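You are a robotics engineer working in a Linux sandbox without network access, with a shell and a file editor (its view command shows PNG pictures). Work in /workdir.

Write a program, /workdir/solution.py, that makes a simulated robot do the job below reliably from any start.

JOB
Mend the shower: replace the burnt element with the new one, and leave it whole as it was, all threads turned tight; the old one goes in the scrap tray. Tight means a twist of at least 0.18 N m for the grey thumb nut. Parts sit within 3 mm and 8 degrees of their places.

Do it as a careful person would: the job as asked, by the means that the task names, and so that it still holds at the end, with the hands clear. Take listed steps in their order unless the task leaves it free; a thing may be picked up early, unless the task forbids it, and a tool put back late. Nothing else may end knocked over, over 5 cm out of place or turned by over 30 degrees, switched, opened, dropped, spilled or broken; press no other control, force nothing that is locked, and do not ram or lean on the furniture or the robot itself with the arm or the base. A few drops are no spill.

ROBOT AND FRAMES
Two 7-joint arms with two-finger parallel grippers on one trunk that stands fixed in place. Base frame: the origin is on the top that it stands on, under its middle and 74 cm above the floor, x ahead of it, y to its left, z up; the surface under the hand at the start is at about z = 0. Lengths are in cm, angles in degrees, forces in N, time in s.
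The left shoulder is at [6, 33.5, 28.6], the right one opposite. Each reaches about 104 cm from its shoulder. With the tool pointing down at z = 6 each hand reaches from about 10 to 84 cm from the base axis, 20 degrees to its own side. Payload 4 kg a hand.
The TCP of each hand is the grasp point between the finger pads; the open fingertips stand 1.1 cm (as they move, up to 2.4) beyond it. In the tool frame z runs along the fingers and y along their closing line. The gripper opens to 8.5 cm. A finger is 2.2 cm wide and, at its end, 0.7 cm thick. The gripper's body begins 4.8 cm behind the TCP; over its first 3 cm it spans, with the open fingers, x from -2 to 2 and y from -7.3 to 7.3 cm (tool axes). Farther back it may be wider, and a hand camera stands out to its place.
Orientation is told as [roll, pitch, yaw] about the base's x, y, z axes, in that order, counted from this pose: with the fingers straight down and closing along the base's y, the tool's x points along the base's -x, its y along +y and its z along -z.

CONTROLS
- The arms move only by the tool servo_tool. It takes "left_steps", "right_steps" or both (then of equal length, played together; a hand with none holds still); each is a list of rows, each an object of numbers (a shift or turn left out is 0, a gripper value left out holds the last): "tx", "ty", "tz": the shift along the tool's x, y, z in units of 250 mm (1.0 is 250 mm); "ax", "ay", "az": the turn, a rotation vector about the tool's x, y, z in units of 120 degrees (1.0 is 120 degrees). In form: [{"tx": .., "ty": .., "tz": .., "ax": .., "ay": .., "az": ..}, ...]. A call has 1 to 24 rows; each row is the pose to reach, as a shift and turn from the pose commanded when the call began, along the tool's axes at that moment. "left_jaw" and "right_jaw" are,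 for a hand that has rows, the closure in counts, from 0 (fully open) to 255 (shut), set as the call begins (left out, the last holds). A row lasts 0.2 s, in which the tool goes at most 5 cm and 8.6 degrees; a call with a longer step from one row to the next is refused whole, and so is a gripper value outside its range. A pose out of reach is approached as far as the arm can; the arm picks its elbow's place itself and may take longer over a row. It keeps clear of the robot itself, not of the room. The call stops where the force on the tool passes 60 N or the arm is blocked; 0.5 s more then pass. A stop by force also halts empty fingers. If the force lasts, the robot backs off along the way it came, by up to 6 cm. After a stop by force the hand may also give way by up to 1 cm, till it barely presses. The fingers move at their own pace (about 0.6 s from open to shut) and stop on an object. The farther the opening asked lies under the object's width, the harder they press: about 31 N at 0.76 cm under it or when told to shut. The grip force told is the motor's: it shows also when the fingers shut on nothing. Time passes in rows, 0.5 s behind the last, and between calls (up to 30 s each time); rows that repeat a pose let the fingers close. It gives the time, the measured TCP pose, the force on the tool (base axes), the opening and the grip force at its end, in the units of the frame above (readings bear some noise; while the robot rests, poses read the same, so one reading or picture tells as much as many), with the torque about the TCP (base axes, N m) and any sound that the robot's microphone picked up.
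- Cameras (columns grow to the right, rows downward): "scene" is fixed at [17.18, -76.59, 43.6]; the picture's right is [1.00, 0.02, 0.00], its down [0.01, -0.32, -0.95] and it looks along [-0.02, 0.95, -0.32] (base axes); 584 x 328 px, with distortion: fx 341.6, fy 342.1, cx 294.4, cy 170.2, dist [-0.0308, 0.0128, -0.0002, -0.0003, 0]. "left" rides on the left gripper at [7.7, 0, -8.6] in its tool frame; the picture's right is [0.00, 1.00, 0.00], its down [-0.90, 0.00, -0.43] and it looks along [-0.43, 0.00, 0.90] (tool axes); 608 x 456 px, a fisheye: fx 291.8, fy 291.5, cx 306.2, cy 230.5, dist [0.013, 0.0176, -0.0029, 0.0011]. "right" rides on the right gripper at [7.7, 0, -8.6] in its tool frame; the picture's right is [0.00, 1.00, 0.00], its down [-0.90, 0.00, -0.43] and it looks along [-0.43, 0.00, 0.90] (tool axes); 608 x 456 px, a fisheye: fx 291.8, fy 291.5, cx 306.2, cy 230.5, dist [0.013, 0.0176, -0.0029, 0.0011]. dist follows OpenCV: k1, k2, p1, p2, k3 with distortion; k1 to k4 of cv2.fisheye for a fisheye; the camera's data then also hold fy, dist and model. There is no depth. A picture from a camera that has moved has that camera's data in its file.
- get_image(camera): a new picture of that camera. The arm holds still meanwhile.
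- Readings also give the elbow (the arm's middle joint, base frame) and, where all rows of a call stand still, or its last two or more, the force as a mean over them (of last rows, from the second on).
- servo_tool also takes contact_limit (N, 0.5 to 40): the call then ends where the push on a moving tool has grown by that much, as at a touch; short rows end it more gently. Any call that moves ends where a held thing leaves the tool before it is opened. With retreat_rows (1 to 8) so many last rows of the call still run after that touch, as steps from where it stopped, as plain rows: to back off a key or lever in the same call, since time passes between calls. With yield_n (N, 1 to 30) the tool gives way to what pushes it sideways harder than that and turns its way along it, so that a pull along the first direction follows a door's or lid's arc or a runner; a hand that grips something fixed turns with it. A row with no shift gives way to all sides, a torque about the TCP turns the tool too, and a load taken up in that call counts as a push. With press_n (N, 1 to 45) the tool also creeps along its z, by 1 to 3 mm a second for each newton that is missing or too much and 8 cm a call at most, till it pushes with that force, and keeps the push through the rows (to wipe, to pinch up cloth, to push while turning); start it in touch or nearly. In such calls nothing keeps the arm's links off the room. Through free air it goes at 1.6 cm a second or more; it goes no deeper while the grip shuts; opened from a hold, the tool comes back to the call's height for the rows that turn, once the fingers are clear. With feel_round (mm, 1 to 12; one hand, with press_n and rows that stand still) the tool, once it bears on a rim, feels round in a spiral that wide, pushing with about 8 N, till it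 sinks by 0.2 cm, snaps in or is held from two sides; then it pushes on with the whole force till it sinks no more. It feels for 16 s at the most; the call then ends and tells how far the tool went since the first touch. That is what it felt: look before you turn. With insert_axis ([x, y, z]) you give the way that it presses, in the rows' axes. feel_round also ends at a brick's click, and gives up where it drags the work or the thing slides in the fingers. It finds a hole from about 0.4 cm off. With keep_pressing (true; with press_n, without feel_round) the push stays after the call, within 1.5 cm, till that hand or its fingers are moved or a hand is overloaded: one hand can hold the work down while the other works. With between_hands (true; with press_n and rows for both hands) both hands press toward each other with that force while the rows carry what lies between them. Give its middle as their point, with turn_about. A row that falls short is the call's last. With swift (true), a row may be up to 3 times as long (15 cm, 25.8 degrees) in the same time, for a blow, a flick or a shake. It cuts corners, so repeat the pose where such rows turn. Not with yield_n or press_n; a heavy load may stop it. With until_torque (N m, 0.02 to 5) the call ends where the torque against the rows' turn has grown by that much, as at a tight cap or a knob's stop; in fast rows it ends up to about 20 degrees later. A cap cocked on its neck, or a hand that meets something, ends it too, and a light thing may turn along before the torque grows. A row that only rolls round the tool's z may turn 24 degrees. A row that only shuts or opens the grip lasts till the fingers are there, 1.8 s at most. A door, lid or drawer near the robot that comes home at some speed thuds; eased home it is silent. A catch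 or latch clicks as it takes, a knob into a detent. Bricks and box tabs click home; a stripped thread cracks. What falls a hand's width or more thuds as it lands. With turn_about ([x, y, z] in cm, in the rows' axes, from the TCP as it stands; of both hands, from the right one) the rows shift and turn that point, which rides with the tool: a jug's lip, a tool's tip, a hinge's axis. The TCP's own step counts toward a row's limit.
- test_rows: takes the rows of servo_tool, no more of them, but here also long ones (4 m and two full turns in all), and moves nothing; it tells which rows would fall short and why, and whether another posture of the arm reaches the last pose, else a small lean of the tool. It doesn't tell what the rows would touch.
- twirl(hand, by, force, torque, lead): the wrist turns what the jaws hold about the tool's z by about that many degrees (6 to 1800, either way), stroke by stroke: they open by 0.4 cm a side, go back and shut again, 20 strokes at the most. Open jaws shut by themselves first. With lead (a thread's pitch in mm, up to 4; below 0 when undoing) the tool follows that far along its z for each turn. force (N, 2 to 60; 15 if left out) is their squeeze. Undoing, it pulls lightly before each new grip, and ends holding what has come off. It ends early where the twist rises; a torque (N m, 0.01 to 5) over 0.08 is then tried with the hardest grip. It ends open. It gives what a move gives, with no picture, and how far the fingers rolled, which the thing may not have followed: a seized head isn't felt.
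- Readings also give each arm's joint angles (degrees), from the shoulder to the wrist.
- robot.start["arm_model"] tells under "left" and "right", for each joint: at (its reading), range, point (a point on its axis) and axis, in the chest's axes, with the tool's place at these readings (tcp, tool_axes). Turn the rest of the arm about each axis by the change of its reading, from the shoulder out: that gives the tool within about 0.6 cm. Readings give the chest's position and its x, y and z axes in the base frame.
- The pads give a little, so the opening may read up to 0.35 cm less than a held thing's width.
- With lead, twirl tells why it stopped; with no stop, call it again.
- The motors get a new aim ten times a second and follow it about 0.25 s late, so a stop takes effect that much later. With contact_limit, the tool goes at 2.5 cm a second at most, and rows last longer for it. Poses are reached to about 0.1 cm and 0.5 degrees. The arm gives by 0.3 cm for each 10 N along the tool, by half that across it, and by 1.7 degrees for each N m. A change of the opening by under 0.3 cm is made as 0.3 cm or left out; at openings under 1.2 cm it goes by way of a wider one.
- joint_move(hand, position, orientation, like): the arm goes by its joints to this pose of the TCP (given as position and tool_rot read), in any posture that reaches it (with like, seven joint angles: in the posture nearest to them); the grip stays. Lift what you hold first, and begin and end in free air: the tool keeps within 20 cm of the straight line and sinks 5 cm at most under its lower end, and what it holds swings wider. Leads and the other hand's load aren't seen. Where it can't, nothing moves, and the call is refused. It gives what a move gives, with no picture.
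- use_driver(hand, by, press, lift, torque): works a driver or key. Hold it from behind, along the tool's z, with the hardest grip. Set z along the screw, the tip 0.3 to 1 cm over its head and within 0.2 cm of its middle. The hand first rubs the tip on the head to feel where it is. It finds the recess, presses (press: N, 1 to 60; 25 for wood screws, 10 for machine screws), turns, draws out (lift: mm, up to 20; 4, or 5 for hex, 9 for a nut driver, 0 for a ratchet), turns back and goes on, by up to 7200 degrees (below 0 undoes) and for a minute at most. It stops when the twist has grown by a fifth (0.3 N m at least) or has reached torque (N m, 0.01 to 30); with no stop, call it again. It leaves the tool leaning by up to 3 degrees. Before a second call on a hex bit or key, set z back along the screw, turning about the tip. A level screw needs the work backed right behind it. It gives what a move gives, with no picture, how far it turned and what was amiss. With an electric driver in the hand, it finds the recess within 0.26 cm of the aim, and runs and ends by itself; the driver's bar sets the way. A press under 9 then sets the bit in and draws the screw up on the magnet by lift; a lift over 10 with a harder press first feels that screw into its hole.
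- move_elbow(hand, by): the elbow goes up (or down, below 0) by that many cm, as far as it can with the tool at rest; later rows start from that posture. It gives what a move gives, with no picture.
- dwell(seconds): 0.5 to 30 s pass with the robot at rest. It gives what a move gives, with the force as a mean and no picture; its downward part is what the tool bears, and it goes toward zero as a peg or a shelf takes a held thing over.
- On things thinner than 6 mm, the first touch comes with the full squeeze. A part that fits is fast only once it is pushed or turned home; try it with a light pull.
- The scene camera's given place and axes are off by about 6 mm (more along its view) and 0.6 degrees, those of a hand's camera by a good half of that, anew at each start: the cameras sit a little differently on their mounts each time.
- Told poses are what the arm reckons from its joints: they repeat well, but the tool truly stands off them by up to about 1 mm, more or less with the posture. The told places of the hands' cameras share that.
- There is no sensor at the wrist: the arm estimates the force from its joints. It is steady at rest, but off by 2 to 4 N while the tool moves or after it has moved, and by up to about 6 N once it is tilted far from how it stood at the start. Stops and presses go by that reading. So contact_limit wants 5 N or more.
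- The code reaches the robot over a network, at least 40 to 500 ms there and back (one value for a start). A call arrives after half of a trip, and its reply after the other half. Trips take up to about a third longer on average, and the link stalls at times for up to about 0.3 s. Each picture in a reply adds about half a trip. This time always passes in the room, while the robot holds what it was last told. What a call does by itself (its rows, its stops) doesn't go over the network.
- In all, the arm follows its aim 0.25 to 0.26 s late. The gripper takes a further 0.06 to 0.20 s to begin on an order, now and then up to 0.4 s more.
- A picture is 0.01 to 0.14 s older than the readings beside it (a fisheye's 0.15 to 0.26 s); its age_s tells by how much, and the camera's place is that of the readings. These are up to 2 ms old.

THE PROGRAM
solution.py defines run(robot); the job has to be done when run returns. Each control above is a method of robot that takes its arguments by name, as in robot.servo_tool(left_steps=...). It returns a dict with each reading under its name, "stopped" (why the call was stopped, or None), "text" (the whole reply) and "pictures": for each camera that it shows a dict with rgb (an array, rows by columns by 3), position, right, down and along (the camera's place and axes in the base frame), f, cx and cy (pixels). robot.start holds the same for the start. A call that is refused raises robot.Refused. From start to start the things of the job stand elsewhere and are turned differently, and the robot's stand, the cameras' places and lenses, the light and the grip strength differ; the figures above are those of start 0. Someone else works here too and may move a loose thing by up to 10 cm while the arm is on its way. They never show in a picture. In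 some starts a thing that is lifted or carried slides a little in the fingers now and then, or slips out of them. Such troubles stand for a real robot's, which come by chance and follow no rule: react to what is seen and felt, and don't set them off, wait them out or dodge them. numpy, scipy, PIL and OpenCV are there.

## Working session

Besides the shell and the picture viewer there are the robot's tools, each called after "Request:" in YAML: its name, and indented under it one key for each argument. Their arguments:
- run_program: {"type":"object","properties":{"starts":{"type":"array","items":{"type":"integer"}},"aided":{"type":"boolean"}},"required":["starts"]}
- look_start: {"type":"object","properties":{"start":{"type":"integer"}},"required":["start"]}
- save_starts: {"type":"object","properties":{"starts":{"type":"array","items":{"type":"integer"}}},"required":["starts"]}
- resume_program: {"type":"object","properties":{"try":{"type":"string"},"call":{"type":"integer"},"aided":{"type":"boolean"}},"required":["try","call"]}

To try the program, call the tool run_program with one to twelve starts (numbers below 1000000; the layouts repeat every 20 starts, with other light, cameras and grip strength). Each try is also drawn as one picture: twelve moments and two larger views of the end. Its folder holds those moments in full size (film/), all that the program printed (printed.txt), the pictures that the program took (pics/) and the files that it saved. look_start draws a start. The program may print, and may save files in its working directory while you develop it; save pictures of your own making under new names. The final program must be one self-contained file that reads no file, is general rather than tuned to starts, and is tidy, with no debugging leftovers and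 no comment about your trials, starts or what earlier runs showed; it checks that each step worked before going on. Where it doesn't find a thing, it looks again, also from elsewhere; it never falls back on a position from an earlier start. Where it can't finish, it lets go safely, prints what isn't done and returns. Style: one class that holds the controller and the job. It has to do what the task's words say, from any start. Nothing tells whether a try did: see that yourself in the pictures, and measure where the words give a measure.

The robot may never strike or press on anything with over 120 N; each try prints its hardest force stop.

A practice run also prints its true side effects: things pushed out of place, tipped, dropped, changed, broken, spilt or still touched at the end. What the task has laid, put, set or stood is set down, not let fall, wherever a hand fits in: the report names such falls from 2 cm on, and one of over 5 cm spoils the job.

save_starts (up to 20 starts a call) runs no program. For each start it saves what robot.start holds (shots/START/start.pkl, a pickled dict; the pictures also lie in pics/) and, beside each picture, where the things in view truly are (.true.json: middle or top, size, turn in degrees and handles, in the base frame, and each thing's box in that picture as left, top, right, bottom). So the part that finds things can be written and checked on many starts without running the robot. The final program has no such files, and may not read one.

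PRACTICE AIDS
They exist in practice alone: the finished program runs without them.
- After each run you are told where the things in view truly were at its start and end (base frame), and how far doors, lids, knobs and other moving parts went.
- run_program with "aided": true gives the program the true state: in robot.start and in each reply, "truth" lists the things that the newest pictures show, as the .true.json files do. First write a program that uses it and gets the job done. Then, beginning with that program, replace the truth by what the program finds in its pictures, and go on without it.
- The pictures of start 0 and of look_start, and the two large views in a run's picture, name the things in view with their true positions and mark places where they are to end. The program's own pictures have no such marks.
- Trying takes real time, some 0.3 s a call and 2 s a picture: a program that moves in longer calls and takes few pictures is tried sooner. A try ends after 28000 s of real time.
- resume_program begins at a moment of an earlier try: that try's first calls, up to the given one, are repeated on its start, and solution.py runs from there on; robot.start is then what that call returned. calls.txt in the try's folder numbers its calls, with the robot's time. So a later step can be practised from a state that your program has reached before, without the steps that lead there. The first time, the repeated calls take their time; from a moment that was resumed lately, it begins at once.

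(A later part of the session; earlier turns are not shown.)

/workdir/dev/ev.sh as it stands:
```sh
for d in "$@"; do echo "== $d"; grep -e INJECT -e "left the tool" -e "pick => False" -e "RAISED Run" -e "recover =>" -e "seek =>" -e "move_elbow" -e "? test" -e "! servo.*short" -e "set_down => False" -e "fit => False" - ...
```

```bash
cd /workdir && sh dev/ev.sh runs/027_* 2>&1 | cut -c1-200
```

```text
== runs/027_start112
 41 11 77.2 ? test 4 every row is in reach
 62 12 316.4 ! move_elbow {'hand': 'right', 'by': 25} -> None None (21.47,5.03,21.45) gap 3.27 F (1.10,-1.70,-0.10) J7 119.70 
 103 17 377.6 ! move_elbow {'hand': 'right', 'by': 25} -> None None (37.51,-45.55,17.51) gap 7.17 F (-1.40,0.20,-1.60) J7 24.60 
 178 28 482.0 ! move_elbow {'hand': 'right', 'by': 25} -> None None (16.45,-18.89,21.98) gap 4.71 F (1.00,-0.20,0.60) J7 -7.00 
 183 29 487.4 seek => None P([ 15.6 -20.04 0.4 ] yaw -37 up 1.00)err [-0. -0.04 0. ] true yaw -127.0 tilt 0
 193 31 501.7 ! move_elbow {'hand': 'right', 'by': 25} -> None None (11.11,18.98,15.33) gap 4.71 F (-1.20,-0.40,0.90) J7 -57.10 
 203 33 513.7 seek => None P([ 6.39 18.86 0. ] yaw 28 up 1.00)err [-0.01 0.06 0. ] true yaw 118.0 tilt 0
== runs/027_start113
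 40 11 83.3 ? test 4 every row is in reach
 62 12 326.7 ! move_elbow {'hand': 'right', 'by': 25} -> None None (26.54,10.04,21.46) gap 3.26 F (-1.60,-0.40,0.50) J7 110.60 
 181 30 514.4 seek => None P([14.04 22.27 0. ] yaw -56 up 1.00)err [0.04 0.07 0. ] true yaw 154.0 tilt 0
 370 61 977.3 ! move_elbow {'hand': 'right', 'by': 25} -> None None (26.48,9.97,23.50) gap 4.99 F (-0.30,-1.40,0.90) J7 70.00 
== runs/027_start114
 39 11 71.6 ? test 4 every row is in reach
 59 12 309.0 ! move_elbow {'hand': 'right', 'by': 25} -> None None (26.54,-5.03,21.35) gap 3.32 F (1.20,-1.40,-1.60) J7 126.40 
 125 20 398.1 ! move_elbow {'hand': 'right', 'by': 25} -> None None (43.38,-39.43,15.15) gap 5.59 F (-0.30,0.20,-2.30) J7 7.20 
 168 26 456.2 ! move_elbow {'hand': 'right', 'by': 25} -> None None (28.11,-33.29,15.15) gap 4.76 F (0.50,-1.50,-1.10) J7 -6.90 
 183 29 472.0 seek => None P([ 24.18 -30.75 0.4 ] yaw -83 up 1.00)err [-0.02 0.05 0. ] true yaw -175.0 tilt 0
 202 33 493.2 seek => None P([30.77 10.96 0. ] yaw 15 up 1.00)err [0.07 0.06 0. ] true yaw -15.0 tilt 0
== runs/027_start115
 39 11 65.7 ? test 4 every row is in reach
 62 12 302.8 ! move_elbow {'hand': 'right', 'by': 25} -> None None (21.47,0.01,21.44) gap 3.29 F (-1.00,-0.60,0.30) J7 119.00 
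 63 12 302.8 ? test 6 right hand would fall short: row 4, 5, 6 (row 4: joint 6, 7 at its end (1 is at the shoulder); short by 3.2 cm and 107.0 degrees; another po
 64 12 302.8 ? test 7 right hand would fall short: row 4, 5, 6, 7 (row 4: joint 6, 7 at its end (1 is at the shoulder); short by 10.4 cm and 82.0 degrees; another
 65 12 302.8 ? test 6 right hand would fall short: row 4, 5, 6 (row 4: joint 6, 7 at its end (1 is at the shoulder); short by 2.5 cm and 123.0 degrees; another po
 66 12 302.8 ? test 7 right hand would fall short: row 5, 6, 7 (row 5: joint 6, 7 at its end (1 is at the shoulder); short by 4.0 cm and 118.0 degrees; another po
 67 12 302.8 ? test 6 right hand would fall short: row 4, 5, 6 (row 4: joint 6, 7 at its end (1 is at the shoulder); short by 3.8 cm and 116.0 degrees; another po
 68 12 302.8 ? test 7 right hand would fall short: row 4, 5, 6, 7 (row 4: joint 6, 7 at its end (1 is at the shoulder); short by 11.5 cm and 86.0 degrees; another
 197 29 454.8 seek => None P([ 18.92 -20.1 0.4 ] yaw -34 up 1.00)err [ 0.02 -0. 0. ] true yaw -134.0 tilt 0
 207 31 466.4 ! move_elbow {'hand': 'right', 'by': 25} -> None None (18.27,18.24,16.23) gap 4.80 F (0.30,-0.10,0.20) J7 -75.80 
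 217 33 476.1 seek => None P([24.12 17.16 0. ] yaw -15 up 1.00)err [ 0.02 -0.04 0. ] true yaw -165.0 tilt 0
 313 51 586.3 ! servo_tool {} -> stopped in row 2 (right hand): the held thing left the tool; the commanded pose is now the measured one None (34.56,-49.97,10.45) 
 321 52 595.9 ! move_elbow {'hand': 'right', 'by': 25} -> None None (34.51,-49.99,17.17) gap 4.97 F (0.00,-1.00,-0.20) J7 -61.10 
 323 52 597.7 ! move_elbow {'hand': 'right', 'by': 25} -> None None (34.51,-50.00,17.17) gap 4.97 F (-0.30,-0.70,-0.60) J7 -68.90 
 332 54 607.2 seek => None P([ 34.15 -50.6 0. ] yaw -0 up 1.00)err [0.05 0. 0. ] true yaw 172.0 tilt 0
 332 54 607.2 recover => None 
 370 60 654.2 ! move_elbow {'hand': 'right', 'by': 25} -> None None (21.56,-0.01,23.46) gap 4.97 F (0.40,-0.50,-1.60) J7 -13.40 
 421 66 896.5 ! move_elbow {'hand': 'right', 'by': 25} -> None None (21.42,-0.03,23.49) gap 4.99 F (0.30,-1.80,-0.90) J7 67.70 
== runs/027_start116
 40 11 73.5 ? test 4 every row is in reach
 60 12 320.0 ! move_elbow {'hand': 'right', 'by': 25} -> None None (21.35,4.90,21.46) gap 3.26 F (1.70,-0.70,-0.70) J7 118.10 
 126 20 415.8 ! move_elbow {'hand': 'right', 'by': 25} -> None None (46.47,-32.02,15.20) gap 5.57 F (1.50,0.40,-1.90) J7 4.60 
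 182 29 489.4 seek => None P([ 9.83 -18.57 0.4 ] yaw -51 up 1.00)err [-0.07 -0.07 0. ] true yaw -144.0 tilt 0
 192 31 504.6 ! move_elbow {'hand': 'right', 'by': 25} -> None None (31.83,15.83,16.26) gap 4.74 F (1.40,1.40,-1.90) J7 -69.50 
 202 33 516.0 seek => None P([31.76 15.96 0. ] yaw 41 up 1.00)err [-0.14 0.06 -0. ] true yaw 131.0 tilt 0
== runs/027_start117
 40 11 72.2 ? test 4 every row is in reach
 63 12 309.6 ! move_elbow {'hand': 'right', 'by': 25} -> None None (26.56,9.93,21.33) gap 3.32 F (1.00,0.60,-0.40) J7 117.30 
 102 17 356.8 ! move_elbow {'hand': 'right', 'by': 25} -> None None (38.96,-33.50,17.46) gap 7.13 F (0.40,-0.30,-0.40) J7 14.90 
 185 30 450.6 seek => None P([30.92 31.95 0. ] yaw -0 up 1.00)err [0.02 0.05 0. ] true yaw 89.0 tilt 0
 319 53 599.0 pick => False 
 342 57 624.6 ! move_elbow {'hand': 'right', 'by': 25} -> None None (13.83,15.27,15.04) gap 4.99 F (0.90,-0.20,0.20) J7 -68.00 
 352 59 633.9 seek => None P([13.49 22.26 0. ] yaw -170 up 1.00)err [ 0.09 -0.04 0. ] true yaw 24.0 tilt 0
 398 65 864.9 ! move_elbow {'hand': 'right', 'by': 25} -> None None (26.50,9.97,23.52) gap 4.99 F (-0.30,-0.70,-0.20) J7 80.10 
== runs/027_start118
 40 11 74.2 ? test 4 every row is in reach
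 60 12 314.4 ! move_elbow {'hand': 'right', 'by': 25} -> None None (21.53,10.12,21.38) gap 3.27 F (1.00,-0.90,0.90) J7 110.30 
 100 17 367.7 ! move_elbow {'hand': 'right', 'by': 25} -> None None (38.99,-38.01,17.40) gap 7.14 F (-0.40,-2.00,-0.90) J7 4.00 
 184 30 467.8 seek => None P([12.25 24.02 0. ] yaw 37 up 1.00)err [-0.05 -0.08 0. ] true yaw 127.0 tilt 0
 185 30 470.2 ! move_elbow {'hand': 'right', 'by': 25} -> None None (16.82,22.54,15.32) gap 4.71 F (-0.30,-0.20,0.70) J7 96.00 
 206 34 496.3 ! move_elbow {'hand': 'right', 'by': 25} -> None None (14.91,23.41,16.54) gap 3.76 F (-0.60,-2.90,1.10) J7 -72.00 
 288 49 594.3 ! move_elbow {'hand': 'right', 'by': 25} -> None None (39.05,-38.05,19.46) gap 3.12 F (-0.20,-1.90,0.20) J7 1.10 
 350 57 876.0 ! move_elbow {'hand': 'right', 'by': 25} -> None None (21.50,9.93,23.52) gap 5.02 F (0.30,-0.40,0.70) J7 75.10 
== runs/027_start119
 39 11 65.3 ? test 4 every row is in reach
 61 12 300.0 ! move_elbow {'hand': 'right', 'by': 25} -> None None (26.50,0.03,21.37) gap 3.40 F (0.20,1.50,-0.50) J7 117.40 
 125 20 377.4 ! move_elbow {'hand': 'right', 'by': 25} -> None None (48.00,-41.02,15.22) gap 5.57 F (-0.20,3.60,-2.10) J7 5.00 
 181 29 439.7 seek => None P([ 22.25 -26.28 0.4 ] yaw -28 up 1.00)err [0.05 0.02 0. ] true yaw -119.0 tilt 0
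 191 31 450.2 ! move_elbow {'hand': 'right', 'by': 25} -> None None (22.91,21.95,16.28) gap 4.81 F (-0.10,1.50,-1.40) J7 -65.70 
 201 33 459.4 seek => None P([22.9 21.93 0. ] yaw 8 up 1.00)err [-0. 0.03 -0. ] true yaw -142.0 tilt 0
 262 45 528.3 ! move_elbow {'hand': 'right', 'by': 25} -> None None (48.18,-41.04,17.25) gap 5.36 F (-1.00,3.20,-1.50) J7 14.90 
 264 45 529.7 ! move_elbow {'hand': 'right', 'by': 25} -> None None (48.20,-41.04,17.26) gap 5.36 F (-1.10,1.50,-0.70) J7 8.60 
== runs/027_start120
 41 11 80.3 ? test 4 every row is in reach
 64 12 321.9 ! move_elbow {'hand': 'right', 'by': 25} -> None None (21.51,9.94,21.39) gap 3.27 F (-1.80,0.30,-1.60) J7 109.60 
 128 20 419.2 ! move_elbow {'hand': 'right', 'by': 25} -> None None (52.52,-42.54,15.17) gap 5.54 F (-0.80,0.90,0.00) J7 21.70 
 186 30 497.3 seek => None P([19.79 27.4 0. ] yaw -44 up 1.00)err [-0.01 0. 0. ] true yaw 166.0 tilt 0
 197 32 513.3 pick => False 
 228 38 550.6 seek => None P([20.93 21.53 0. ] yaw -62 up 1.00)err [0.03 0.03 0. ] true yaw 149.0 tilt 0
 422 69 992.5 ! move_elbow {'hand': 'right', 'by': 25} -> None None (21.47,10.03,23.50) gap 5.02 F (-0.50,-1.70,0.90) J7 71.30 
== runs/027_start121
 39 11 66.1 ? test 4 every row is in reach
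 59 12 301.2 ! move_elbow {'hand': 'right', 'by': 25} -> None None (21.45,5.00,21.39) gap 3.29 F (-1.80,0.50,0.30) J7 116.10 
 179 30 445.1 seek => None P([25.04 20.18 0. ] yaw -7 up 1.00)err [-0.06 -0.02 -0. ] true yaw -37.0 tilt 0
== runs/027_start122
 40 11 78.6 ? test 4 every row is in reach
 60 12 325.4 ! move_elbow {'hand': 'right', 'by': 25} -> None None (21.52,4.98,21.42) gap 3.28 F (-0.70,-0.40,0.90) J7 119.60 
 61 12 325.4 ? test 6 right hand would fall short: row 4, 5, 6 (row 4: joint 6, 7 at its end (1 is at the shoulder); short by 3.2 cm and 101.0 degrees; another po
 62 12 325.4 ? test 7 right hand would fall short: row 4, 5, 6, 7 (row 4: joint 6, 7 at its end (1 is at the shoulder); short by 9.3 cm and 72.0 degrees; another 
 63 12 325.4 ? test 6 right hand would fall short: row 4, 5, 6 (row 4: joint 6, 7 at its end (1 is at the shoulder); short by 3.7 cm and 85.0 degrees; another pos
 64 12 325.4 ? test 7 right hand would fall short: row 4, 5, 6, 7 (row 4: joint 6, 7 at its end (1 is at the shoulder); short by 7.7 cm and 60.0 degrees; another 
 65 12 325.4 ? test 6 right hand would fall short: row 4, 5, 6 (row 4: joint 6, 7 at its end (1 is at the shoulder); short by 3.3 cm and 105.0 degrees; another po
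 66 12 325.4 ? test 7 right hand would fall short: row 4, 5, 6, 7 (row 4: joint 6, 7 at its end (1 is at the shoulder); short by 9.8 cm and 77.0 degrees; another 
 217 30 546.3 seek => None P([23.37 24.45 0. ] yaw 13 up 1.00)err [-0.03 -0.15 0. ] true yaw 102.0 tilt 0
 218 30 549.5 ! move_elbow {'hand': 'right', 'by': 25} -> None None (23.36,24.47,16.28) gap 4.75 F (-0.60,0.10,1.00) J7 72.30 
 281 42 642.7 ! move_elbow {'hand': 'right', 'by': 25} -> None None (49.52,-46.90,17.24) gap 5.32 F (0.20,0.90,1.30) J7 19.80 
 283 42 644.7 ! move_elbow {'hand': 'right', 'by': 25} -> None None (49.51,-46.92,17.23) gap 5.32 F (-0.90,0.90,0.80) J7 13.20 
== runs/027_start123
 40 11 71.8 ? test 4 every row is in reach
 63 12 311.0 ! move_elbow {'hand': 'right', 'by': 25} -> None None (21.44,-0.10,21.43) gap 3.28 F (-0.40,1.10,-2.50) J7 118.60 
 103 17 366.6 ! move_elbow {'hand': 'right', 'by': 25} -> None None (37.53,-43.98,17.53) gap 7.21 F (0.30,1.60,0.60) J7 10.90 
 186 29 470.9 seek => None P([ 18.55 -23.78 0.4 ] yaw -34 up 1.00)err [-0.05 -0.18 -0. ] true yaw -124.0 tilt 0
 187 29 473.4 ! move_elbow {'hand': 'right', 'by': 25} -> None None (19.48,-22.45,22.03) gap 4.76 F (0.00,1.00,0.70) J7 67.00 
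 197 31 484.7 ! move_elbow {'hand': 'right', 'by': 25} -> None None (19.81,16.26,16.30) gap 4.76 F (-0.30,0.70,-1.10) J7 -76.40 
 207 33 495.2 seek => None P([25.76 14.92 0. ] yaw -0 up 1.00)err [-0.04 -0.08 0. ] true yaw -30.0 tilt 0
```

View /workdir/runs/027_start115/film.png

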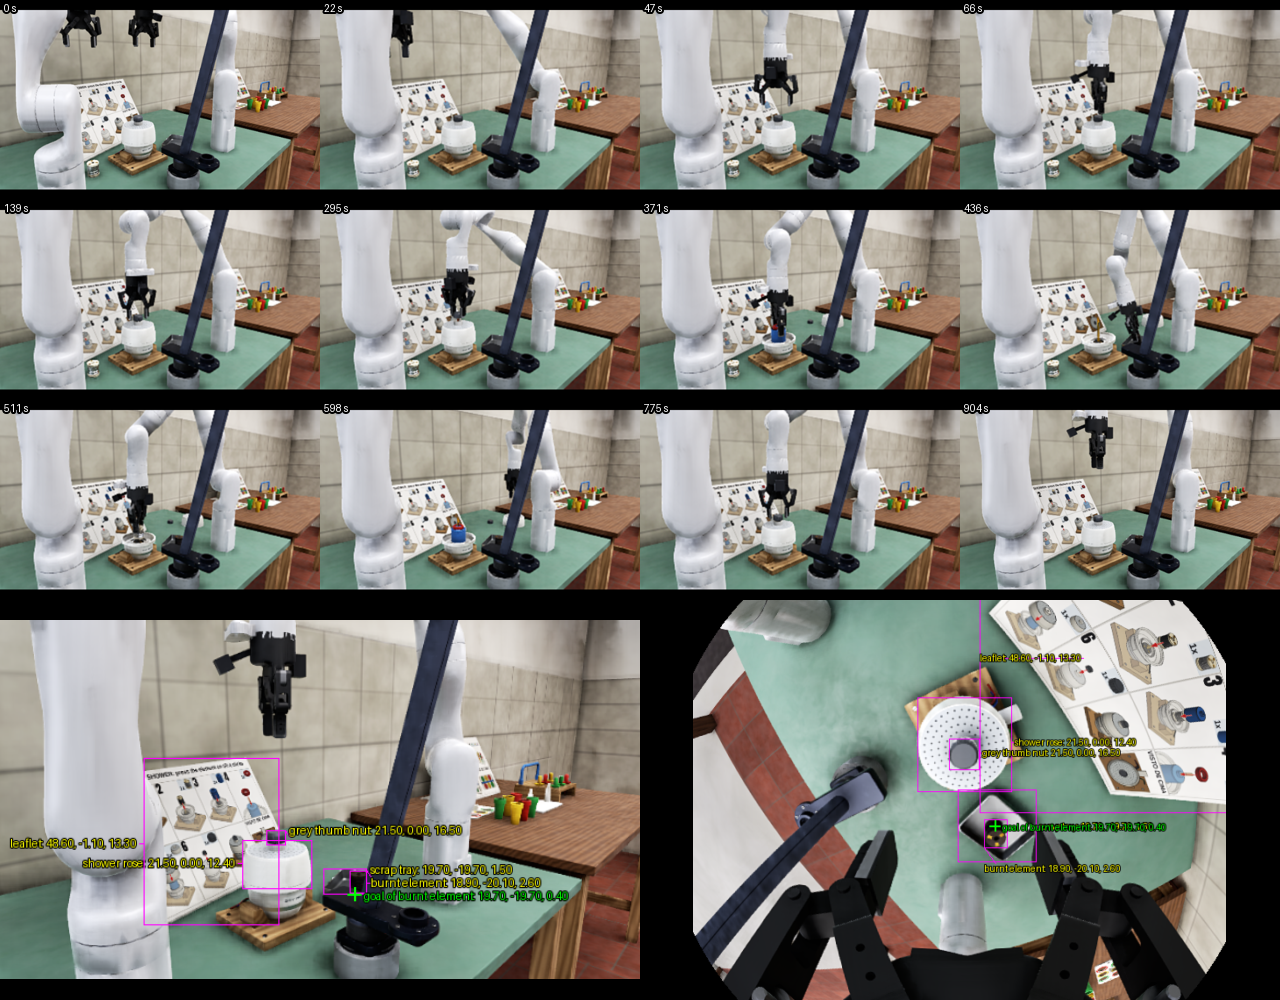

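```bash
cd /workdir && grep -n -A60 "park thumb nut" runs/027_start115/log.txt | cut -c1-230 | sed -n 1,45p; echo; grep -n -A70 "park thumb nut" runs/027_start122/log.txt | cut -c1-200 | awk 'NR<5 || NR>34' | head -30
```

```text
24:  61  12  300.2  park thumb nut
25-  61  12  300.2   set_down [49] (0.00) 1.80
26-  62  12  302.8      ! move_elbow {'hand': 'right', 'by': 25} -> None None (21.47,0.01,21.44) gap 3.29 F (-1.00,-0.60,0.30) J7 119.00 
27-  63  12  302.8      ? test 6 right hand would fall short: row 4, 5, 6 (row 4: joint 6, 7 at its end (1 is at the shoulder); short by 3.2 cm and 107.0 degrees; another posture of the arm reaches the last pose)
28-  64  12  302.8      ? test 7 right hand would fall short: row 4, 5, 6, 7 (row 4: joint 6, 7 at its end (1 is at the shoulder); short by 10.4 cm and 82.0 degrees; another posture of the arm reaches the last pose)
29-  65  12  302.8      ? test 6 right hand would fall short: row 4, 5, 6 (row 4: joint 6, 7 at its end (1 is at the shoulder); short by 2.5 cm and 123.0 degrees; another posture of the arm reaches the last pose)
30-  66  12  302.8      ? test 7 right hand would fall short: row 5, 6, 7 (row 5: joint 6, 7 at its end (1 is at the shoulder); short by 4.0 cm and 118.0 degrees; another posture of the arm reaches the last pose)
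31-  67  12  302.8      ? test 6 right hand would fall short: row 4, 5, 6 (row 4: joint 6, 7 at its end (1 is at the shoulder); short by 3.8 cm and 116.0 degrees; another posture of the arm reaches the last pose)
32-  68  12  302.8      ? test 7 right hand would fall short: row 4, 5, 6, 7 (row 4: joint 6, 7 at its end (1 is at the shoulder); short by 11.5 cm and 86.0 degrees; another posture of the arm reaches the last pose)
33-  69  12  302.8      ? test 6 right hand would fall short: row 4, 5, 6 (row 4: joint 6, 7 at its end (1 is at the shoulder); short by 4.3 cm and 99.0 degrees; another posture of the arm reaches the last pose)
34-  70  12  302.8      ? test 7 right hand would fall short: row 4, 5, 6, 7 (row 4: joint 6, 7 at its end (1 is at the shoulder); short by 9.9 cm and 74.0 degrees; another posture of the arm reaches the last pose)
35-  71  12  302.8      ? test 6 right hand would fall short: row 4, 5, 6 (row 4: joint 6, 7 at its end (1 is at the shoulder); short by 3.6 cm and 91.0 degrees; another posture of the arm reaches the last pose)
36-  72  12  302.8      ? test 7 right hand would fall short: row 4, 5, 6, 7 (row 4: joint 6, 7 at its end (1 is at the shoulder); short by 8.9 cm and 70.0 degrees; another posture of the arm reaches the last pose)
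37-  73  12  302.8      ? test 6 right hand would fall short: row 4, 5, 6 (row 4: joint 6, 7 at its end (1 is at the shoulder); short by 1.2 cm and 140.0 degrees; another posture of the arm reaches the last pose)
38-  74  12  302.8      ? test 7 right hand would fall short: row 5, 6, 7 (row 5: joint 6, 7 at its end (1 is at the shoulder); short by 4.5 cm and 132.0 degrees; another posture of the arm reaches the last pose)
39-  75  12  302.8      ? test 6 right hand would fall short: row 4, 5, 6 (row 4: joint 6, 7 at its end (1 is at the shoulder); short by 2.8 cm and 132.0 degrees; another posture of the arm reaches the last pose)
40-  76  12  302.8      ? test 7 right hand would fall short: row 5, 6, 7 (row 5: joint 6, 7 at its end (1 is at the shoulder); short by 5.8 cm and 124.0 degrees; another posture of the arm reaches the last pose)
41-  77  12  302.8      ? test 6 right hand would fall short: row 4, 5, 6 (row 4: joint 6, 7 at its end (1 is at the shoulder); short by 4.6 cm and 84.0 degrees; another posture of the arm reaches the last pose)
42-  78  12  302.8      ? test 7 right hand would fall short: row 4, 5, 6, 7 (row 4: joint 6, 7 at its end (1 is at the shoulder); short by 8.3 cm and 62.0 degrees; another posture of the arm reaches the last pose)
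43-  79  12  302.8      ? test 6 right hand would fall short: row 4, 5, 6 (row 4: joint 6, 7 at its end (1 is at the shoulder); short by 3.7 cm and 75.0 degrees; another posture of the arm reaches the last pose)
44-  80  12  302.8      ? test 7 right hand would fall short: row 4, 5, 6, 7 (row 4: joint 6, 7 at its end (1 is at the shoulder); short by 7.4 cm and 57.0 degrees; another posture of the arm reaches the last pose)
45-  81  12  302.8    choose -15.57 P([ 45.02 -42.48   2.34] yaw -150 up -1.00) room 8.2 J7 44
46-  88  13  318.8     fit_face thumb nut => (2.36,P([ 44.9  -42.55   4.11] yaw 105 up 1.00)) 
47-  88  13  318.8     fit_face thumb nut => (2.35,P([ 44.89 -42.56   4.09] yaw 105 up 1.00)) 
48-  88  13  318.8     take_hold P([ 44.9  -42.55   4.11] yaw 105 up 1.00) => None hold [-0.02  0.    2.28] err [0.   0.05 0.01] true yaw -45.0 tilt 0
49-  88  13  318.8    check_hold => None hold [-0.02  0.    2.28] P([ 44.9  -42.55   4.11] yaw 105 up 1.00)err [0.   0.05 0.01] true yaw -45.0 tilt 0
50-  90  13  322.2       ! servo_tool {'contact_limit': 6} -> stopped in row 7 (right hand): the force on the tool changed by as much as was asked; the commanded pose now lies on the row's line, as far along as the tool got None (
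51-  90  13  322.2    lower 6 => True z 2.36 foot 0.08
52-  94  14  326.2     fit_face thumb nut => (1.91,P([ 44.98 -42.44   0.01] yaw 105 up 1.00)) 
53-  94  14  326.2    sight thumb nut => P([ 44.98 -42.44   0.01] yaw 105 up 1.00) err [-0.02  0.06  0.01] true yaw -45.0 tilt 0
54-  94  14  326.2   set_down => True 
55-  94  14  326.2  park => True 
56-  94  14  326.2  take_off rose
57- 104  14  341.2   take_hold P([21.49 -0.    9.3 ] yaw -0 up 1.00) => None hold [ 0.03 -0.02  7.39] err [-0.01 -0.   -0.  ] true yaw -90.0 tilt 0
58- 108  15  345.8    fit_face rose => (2.82,P([21.53  0.01 18.77] yaw -0 up 1.00)) 
59- 108  15  345.8    fit_face rose => (2.82,P([21.53  0.01 18.77] yaw -0 up 1.00)) 
60- 108  15  345.8    take_hold P([21.53  0.01 18.77] yaw -0 up 1.00) => None hold [ 0.03 -0.02  7.39] err [0.03 0.01 0.02] true yaw -90.0 tilt 0
61- 108  15  345.8   check_hold => None hold [ 0.03 -0.02  7.39] P([21.53  0.01 18.77] yaw -0 up 1.00)err [0.03 0.01 0.02] true yaw -90.0 tilt 0
62- 108  15  345.8  take_off => None 
63- 108  15  345.8  park rose
64- 108  15  345.8   set_down [21] (0.00) 1.80
65- 109  15  345.8    choose -14.34 P([ 34.48 -50.     7.42] yaw 150 up -1.00) room 7.9 J7 1
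66- 114  16  353.8     fit_face rose => (2.88,P([ 34.51 -50.     4.07] yaw -95 up 1.00)) 
67- 114  16  353.8     fit_face rose => (2.88,P([ 34.51 -50.     4.08] yaw -95 up 1.00)) 
68- 114  16  353.8     take_hold P([ 34.51 -50.     4.07] yaw -95 up 1.00) => None hold [ 0.03 -0.03  7.4 ] err [-0.01  0.01  0.02] true yaw 175.0 tilt 0

24:  59  12  322.0  park thumb nut
25-  59  12  322.0   set_down [52] (0.00) 1.80
26-  60  12  325.4      ! move_elbow {'hand': 'right', 'by': 25} -> None None (21.52,4.98,21.42) gap 3.28 F (-0.70,-0.40,0.90) J7 119.60 
27-  61  12  325.4      ? test 6 right hand would fall short: row 4, 5, 6 (row 4: joint 6, 7 at its end (1 is at the shoulder); short by 3.2 cm and 101.0 degrees; another posture of the arm reaches th
58-  98  14  360.5     fit_face thumb nut => (1.66,P([ 37.57 -43.98   0.02] yaw 102 up 1.00)) 
59-  98  14  360.5    sight thumb nut => P([ 37.57 -43.98   0.02] yaw 102 up 1.00) err [-0.02  0.01  0.02] true yaw -46.0 tilt 0
60-  98  14  360.5   set_down => True 
61-  98  14  360.5  park => True 
62-  98  14  360.5  take_off rose
63- 109  14  380.4   take_hold P([21.46  4.97  9.3 ] yaw -0 up 1.00) => None hold [ 0.09 -0.06  7.44] err [-0.04 -0.03  0.05] true yaw -90.0 tilt 0
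64- 113  15  385.9    fit_face rose => (2.44,P([21.43  4.85 18.75] yaw 0 up 1.00)) 
65- 113  15  385.9    fit_face rose => (2.43,P([21.42  4.83 18.73] yaw 0 up 1.00)) 
66- 113  15  385.9    take_hold P([21.43  4.85 18.75] yaw 0 up 1.00) => None hold [ 0.09 -0.03  7.42] err [-0.07 -0.05 -0.  ] true yaw -90.0 tilt 0
67- 113  15  385.9   check_hold => None hold [ 0.09 -0.03  7.42] P([21.43  4.85 18.75] yaw 0 up 1.00)err [-0.07 -0.05 -0.  ] true yaw -90.0 tilt 0
68- 113  15  385.9  take_off => None 
69- 113  15  385.9  park rose
70- 113  15  385.9   set_down [30] (0.00) 1.80
71- 114  15  385.9    choose -13.89 P([ 38.93 -29.03   7.47] yaw 180 up -1.00) room 10.1 J7 -7
72- 120  16  397.2     fit_face rose => (2.62,P([ 39.03 -28.88   4.09] yaw -68 up 1.00)) 
73- 120  16  397.2     fit_face rose => (2.62,P([ 39.03 -28.88   4.09] yaw -68 up 1.00)) 
74- 120  16  397.2     take_hold P([ 39.03 -28.88   4.09] yaw -68 up 1.00) => None hold [ 0.09 -0.03  7.42] err [-0.11  0.01 -0.01] true yaw -158.0 tilt 1
75- 120  16  397.2    check_hold => None hold [ 0.09 -0.03  7.42] P([ 39.03 -28.88   4.09] yaw -68 up 1.00)err [-0.11  0.01 -0.01] true yaw -158.0 tilt 1
76- 122  16  401.6       ! servo_tool {'contact_limit': 6} -> stopped in row 7 (right hand): the force on the tool changed by as much as was asked; the commanded pose now lies on the row's line, as fa
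77- 122  16  401.6    lower 6 => True z 7.47 foot 0.05
78- 126  17  406.5     fit_face rose => (2.05,P([ 39.03 -29.01   0.03] yaw -68 up 1.00)) 
79- 126  17  406.5    sight rose => P([ 39.03 -29.01   0.03] yaw -68 up 1.00) err [ 0.02 -0.01  0.03] true yaw -158.0 tilt 0
80- 126  17  406.5   set_down => True 
81- 126  17  406.5  park => True 
82- 126  17  406.5  take_off chamber
83- 134  17  421.7   take_hold P([21.46  4.97  7.4 ] yaw -0 up 1.00) => None hold [ 0.02 -0.01  5.22] err [-0.04 -0.03  0.  ] true yaw -90.0 tilt 0
```

```bash
cd /workdir && awk 'length>120{print FNR": "$0}' dev/main.py
```

```text
145:     body = [(0, -11.5, 4.0), (7.9, -9.8, 2.6), (-3.5, -11, 2.3), (0, -16, 4.6), (4.5, -17, 4.0), (0, -23, 4.8), (0, -31, 6.0)]
177:     dots = np.stack([u + (depth[v, u + 1] - depth[v, u - 1]) / (2 * uu), v + (depth[v + 1, u] - depth[v - 1, u]) / (2 * vv)], 1)
191:         self.shoulders = {hand: chest + [*robot.start['arm_model'][hand]['point'][0][:2], 0] for hand in ('left', 'right')}
236:         lift = np.arctan2(np.hypot(*wrist[:2]), wrist[2]) - np.arctan2(FOREARM * np.sin(elbow), UPPER_ARM + FOREARM * np.cos(elbow))
239:         twist, bend, roll = bearing(rest[:, 2]), bearing([rest[2, 2], np.hypot(*rest[:2, 2])]), bearing(rest[2] * [-1, 1, 0])
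362:         blocks += [Block(*self.shoulders[hand][:2], 0, 0, 0, 6.0, 0, top) for hand, top in (('left', 80), ('right', 45))]
364:         blocks += [Block(*self.rod, 0, 0, 0, min(part.width / 2, 2.7), 0, part.seat + height(part)) for part in self.stack]
367:             blocks.append(Block(*wall[:2], yaw_of(self.tray.R), abs(v) * TRAY[0] / 2, abs(u) * TRAY[1] / 2, 0.15, 0, TRAY[2]))
371:                 blocks.append(Block(*centre[:2], 0, 0, 0, np.hypot(*(points - centre).T[:2]).max(), 0, points[:, 2].max()))
456:         return seen[..., :2] * (angle * np.polyval(self.distortion, angle ** 2) / off_axis)[..., None] * self.focal + self.centre
513:                 scores = [self.outline_score(view, colours, origins[:, None] + body, margin) for view, colours in zip(views, maps)]
524:         spots = grid(np.arange(-6, 68, step), np.arange(-62, 62, step)) if centre is None else centre[:2] + patch(reach, step)
553:         """The pose of an element, turned to point at one of the three brass tabs on its top; None if they don't show."""
624:             return np.concatenate([np.linalg.norm(self.on_level(compose(tool, mount(x)), pixels, ROSE_FACE) - x[:2], axis=1) - radii
637:         self.board = boards[sum(self.outline_score(view, self.colour_map(view, 'wood'), bodies, 0.04) for view in views).argmax()]
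664:             for roll, lean, ahead, aside, back in product(range(-150, 151, 10), (0, 20, -20), (0, 6), (0, -7, 7), (14, 19, 24, 30)):
775:             ways = [(6 * (part is not OLD) + abs(lean) / 8, yaw, lean) for yaw in yaws for lean in (0, -12, 12, -24, 24)]
885:         self.places[part] = shifted(pose, (self.ground(pose.p[None])[0] - placed(pose, lathe(part.profile))[:, 2].min()) * UP)
903:         costs = np.linalg.norm(spots - self.rod, axis=1) / 20 - np.minimum(room, 6) - (np.minimum(tall, 14) + np.minimum(way, 10)) / 2
935:         spots = [(np.hypot(*offset) / 10, placed(self.tray, np.r_[offset, 0])[:2]) for offset in grid((0, -3, 3), (0, -1.5, 1.5))]
984:         options = [(cost, compose(standing(self.rod, part.touch, yaw), inverse(self.load.hold)), yaw) for cost, yaw in yaws]
994:         for offset in np.concatenate([[(0, 0)], 0.13 * circle(6)[:, :2], 0.26 * circle(10)[:, :2], 0.39 * circle(14)[:, :2]]):
1021:             above_seat = Pose(np.array([x, y, max(z, NEW.seat + 1.2)]), turn('z', wrap(self.contacts - yaw_of(axes), 120)) @ axes)
```

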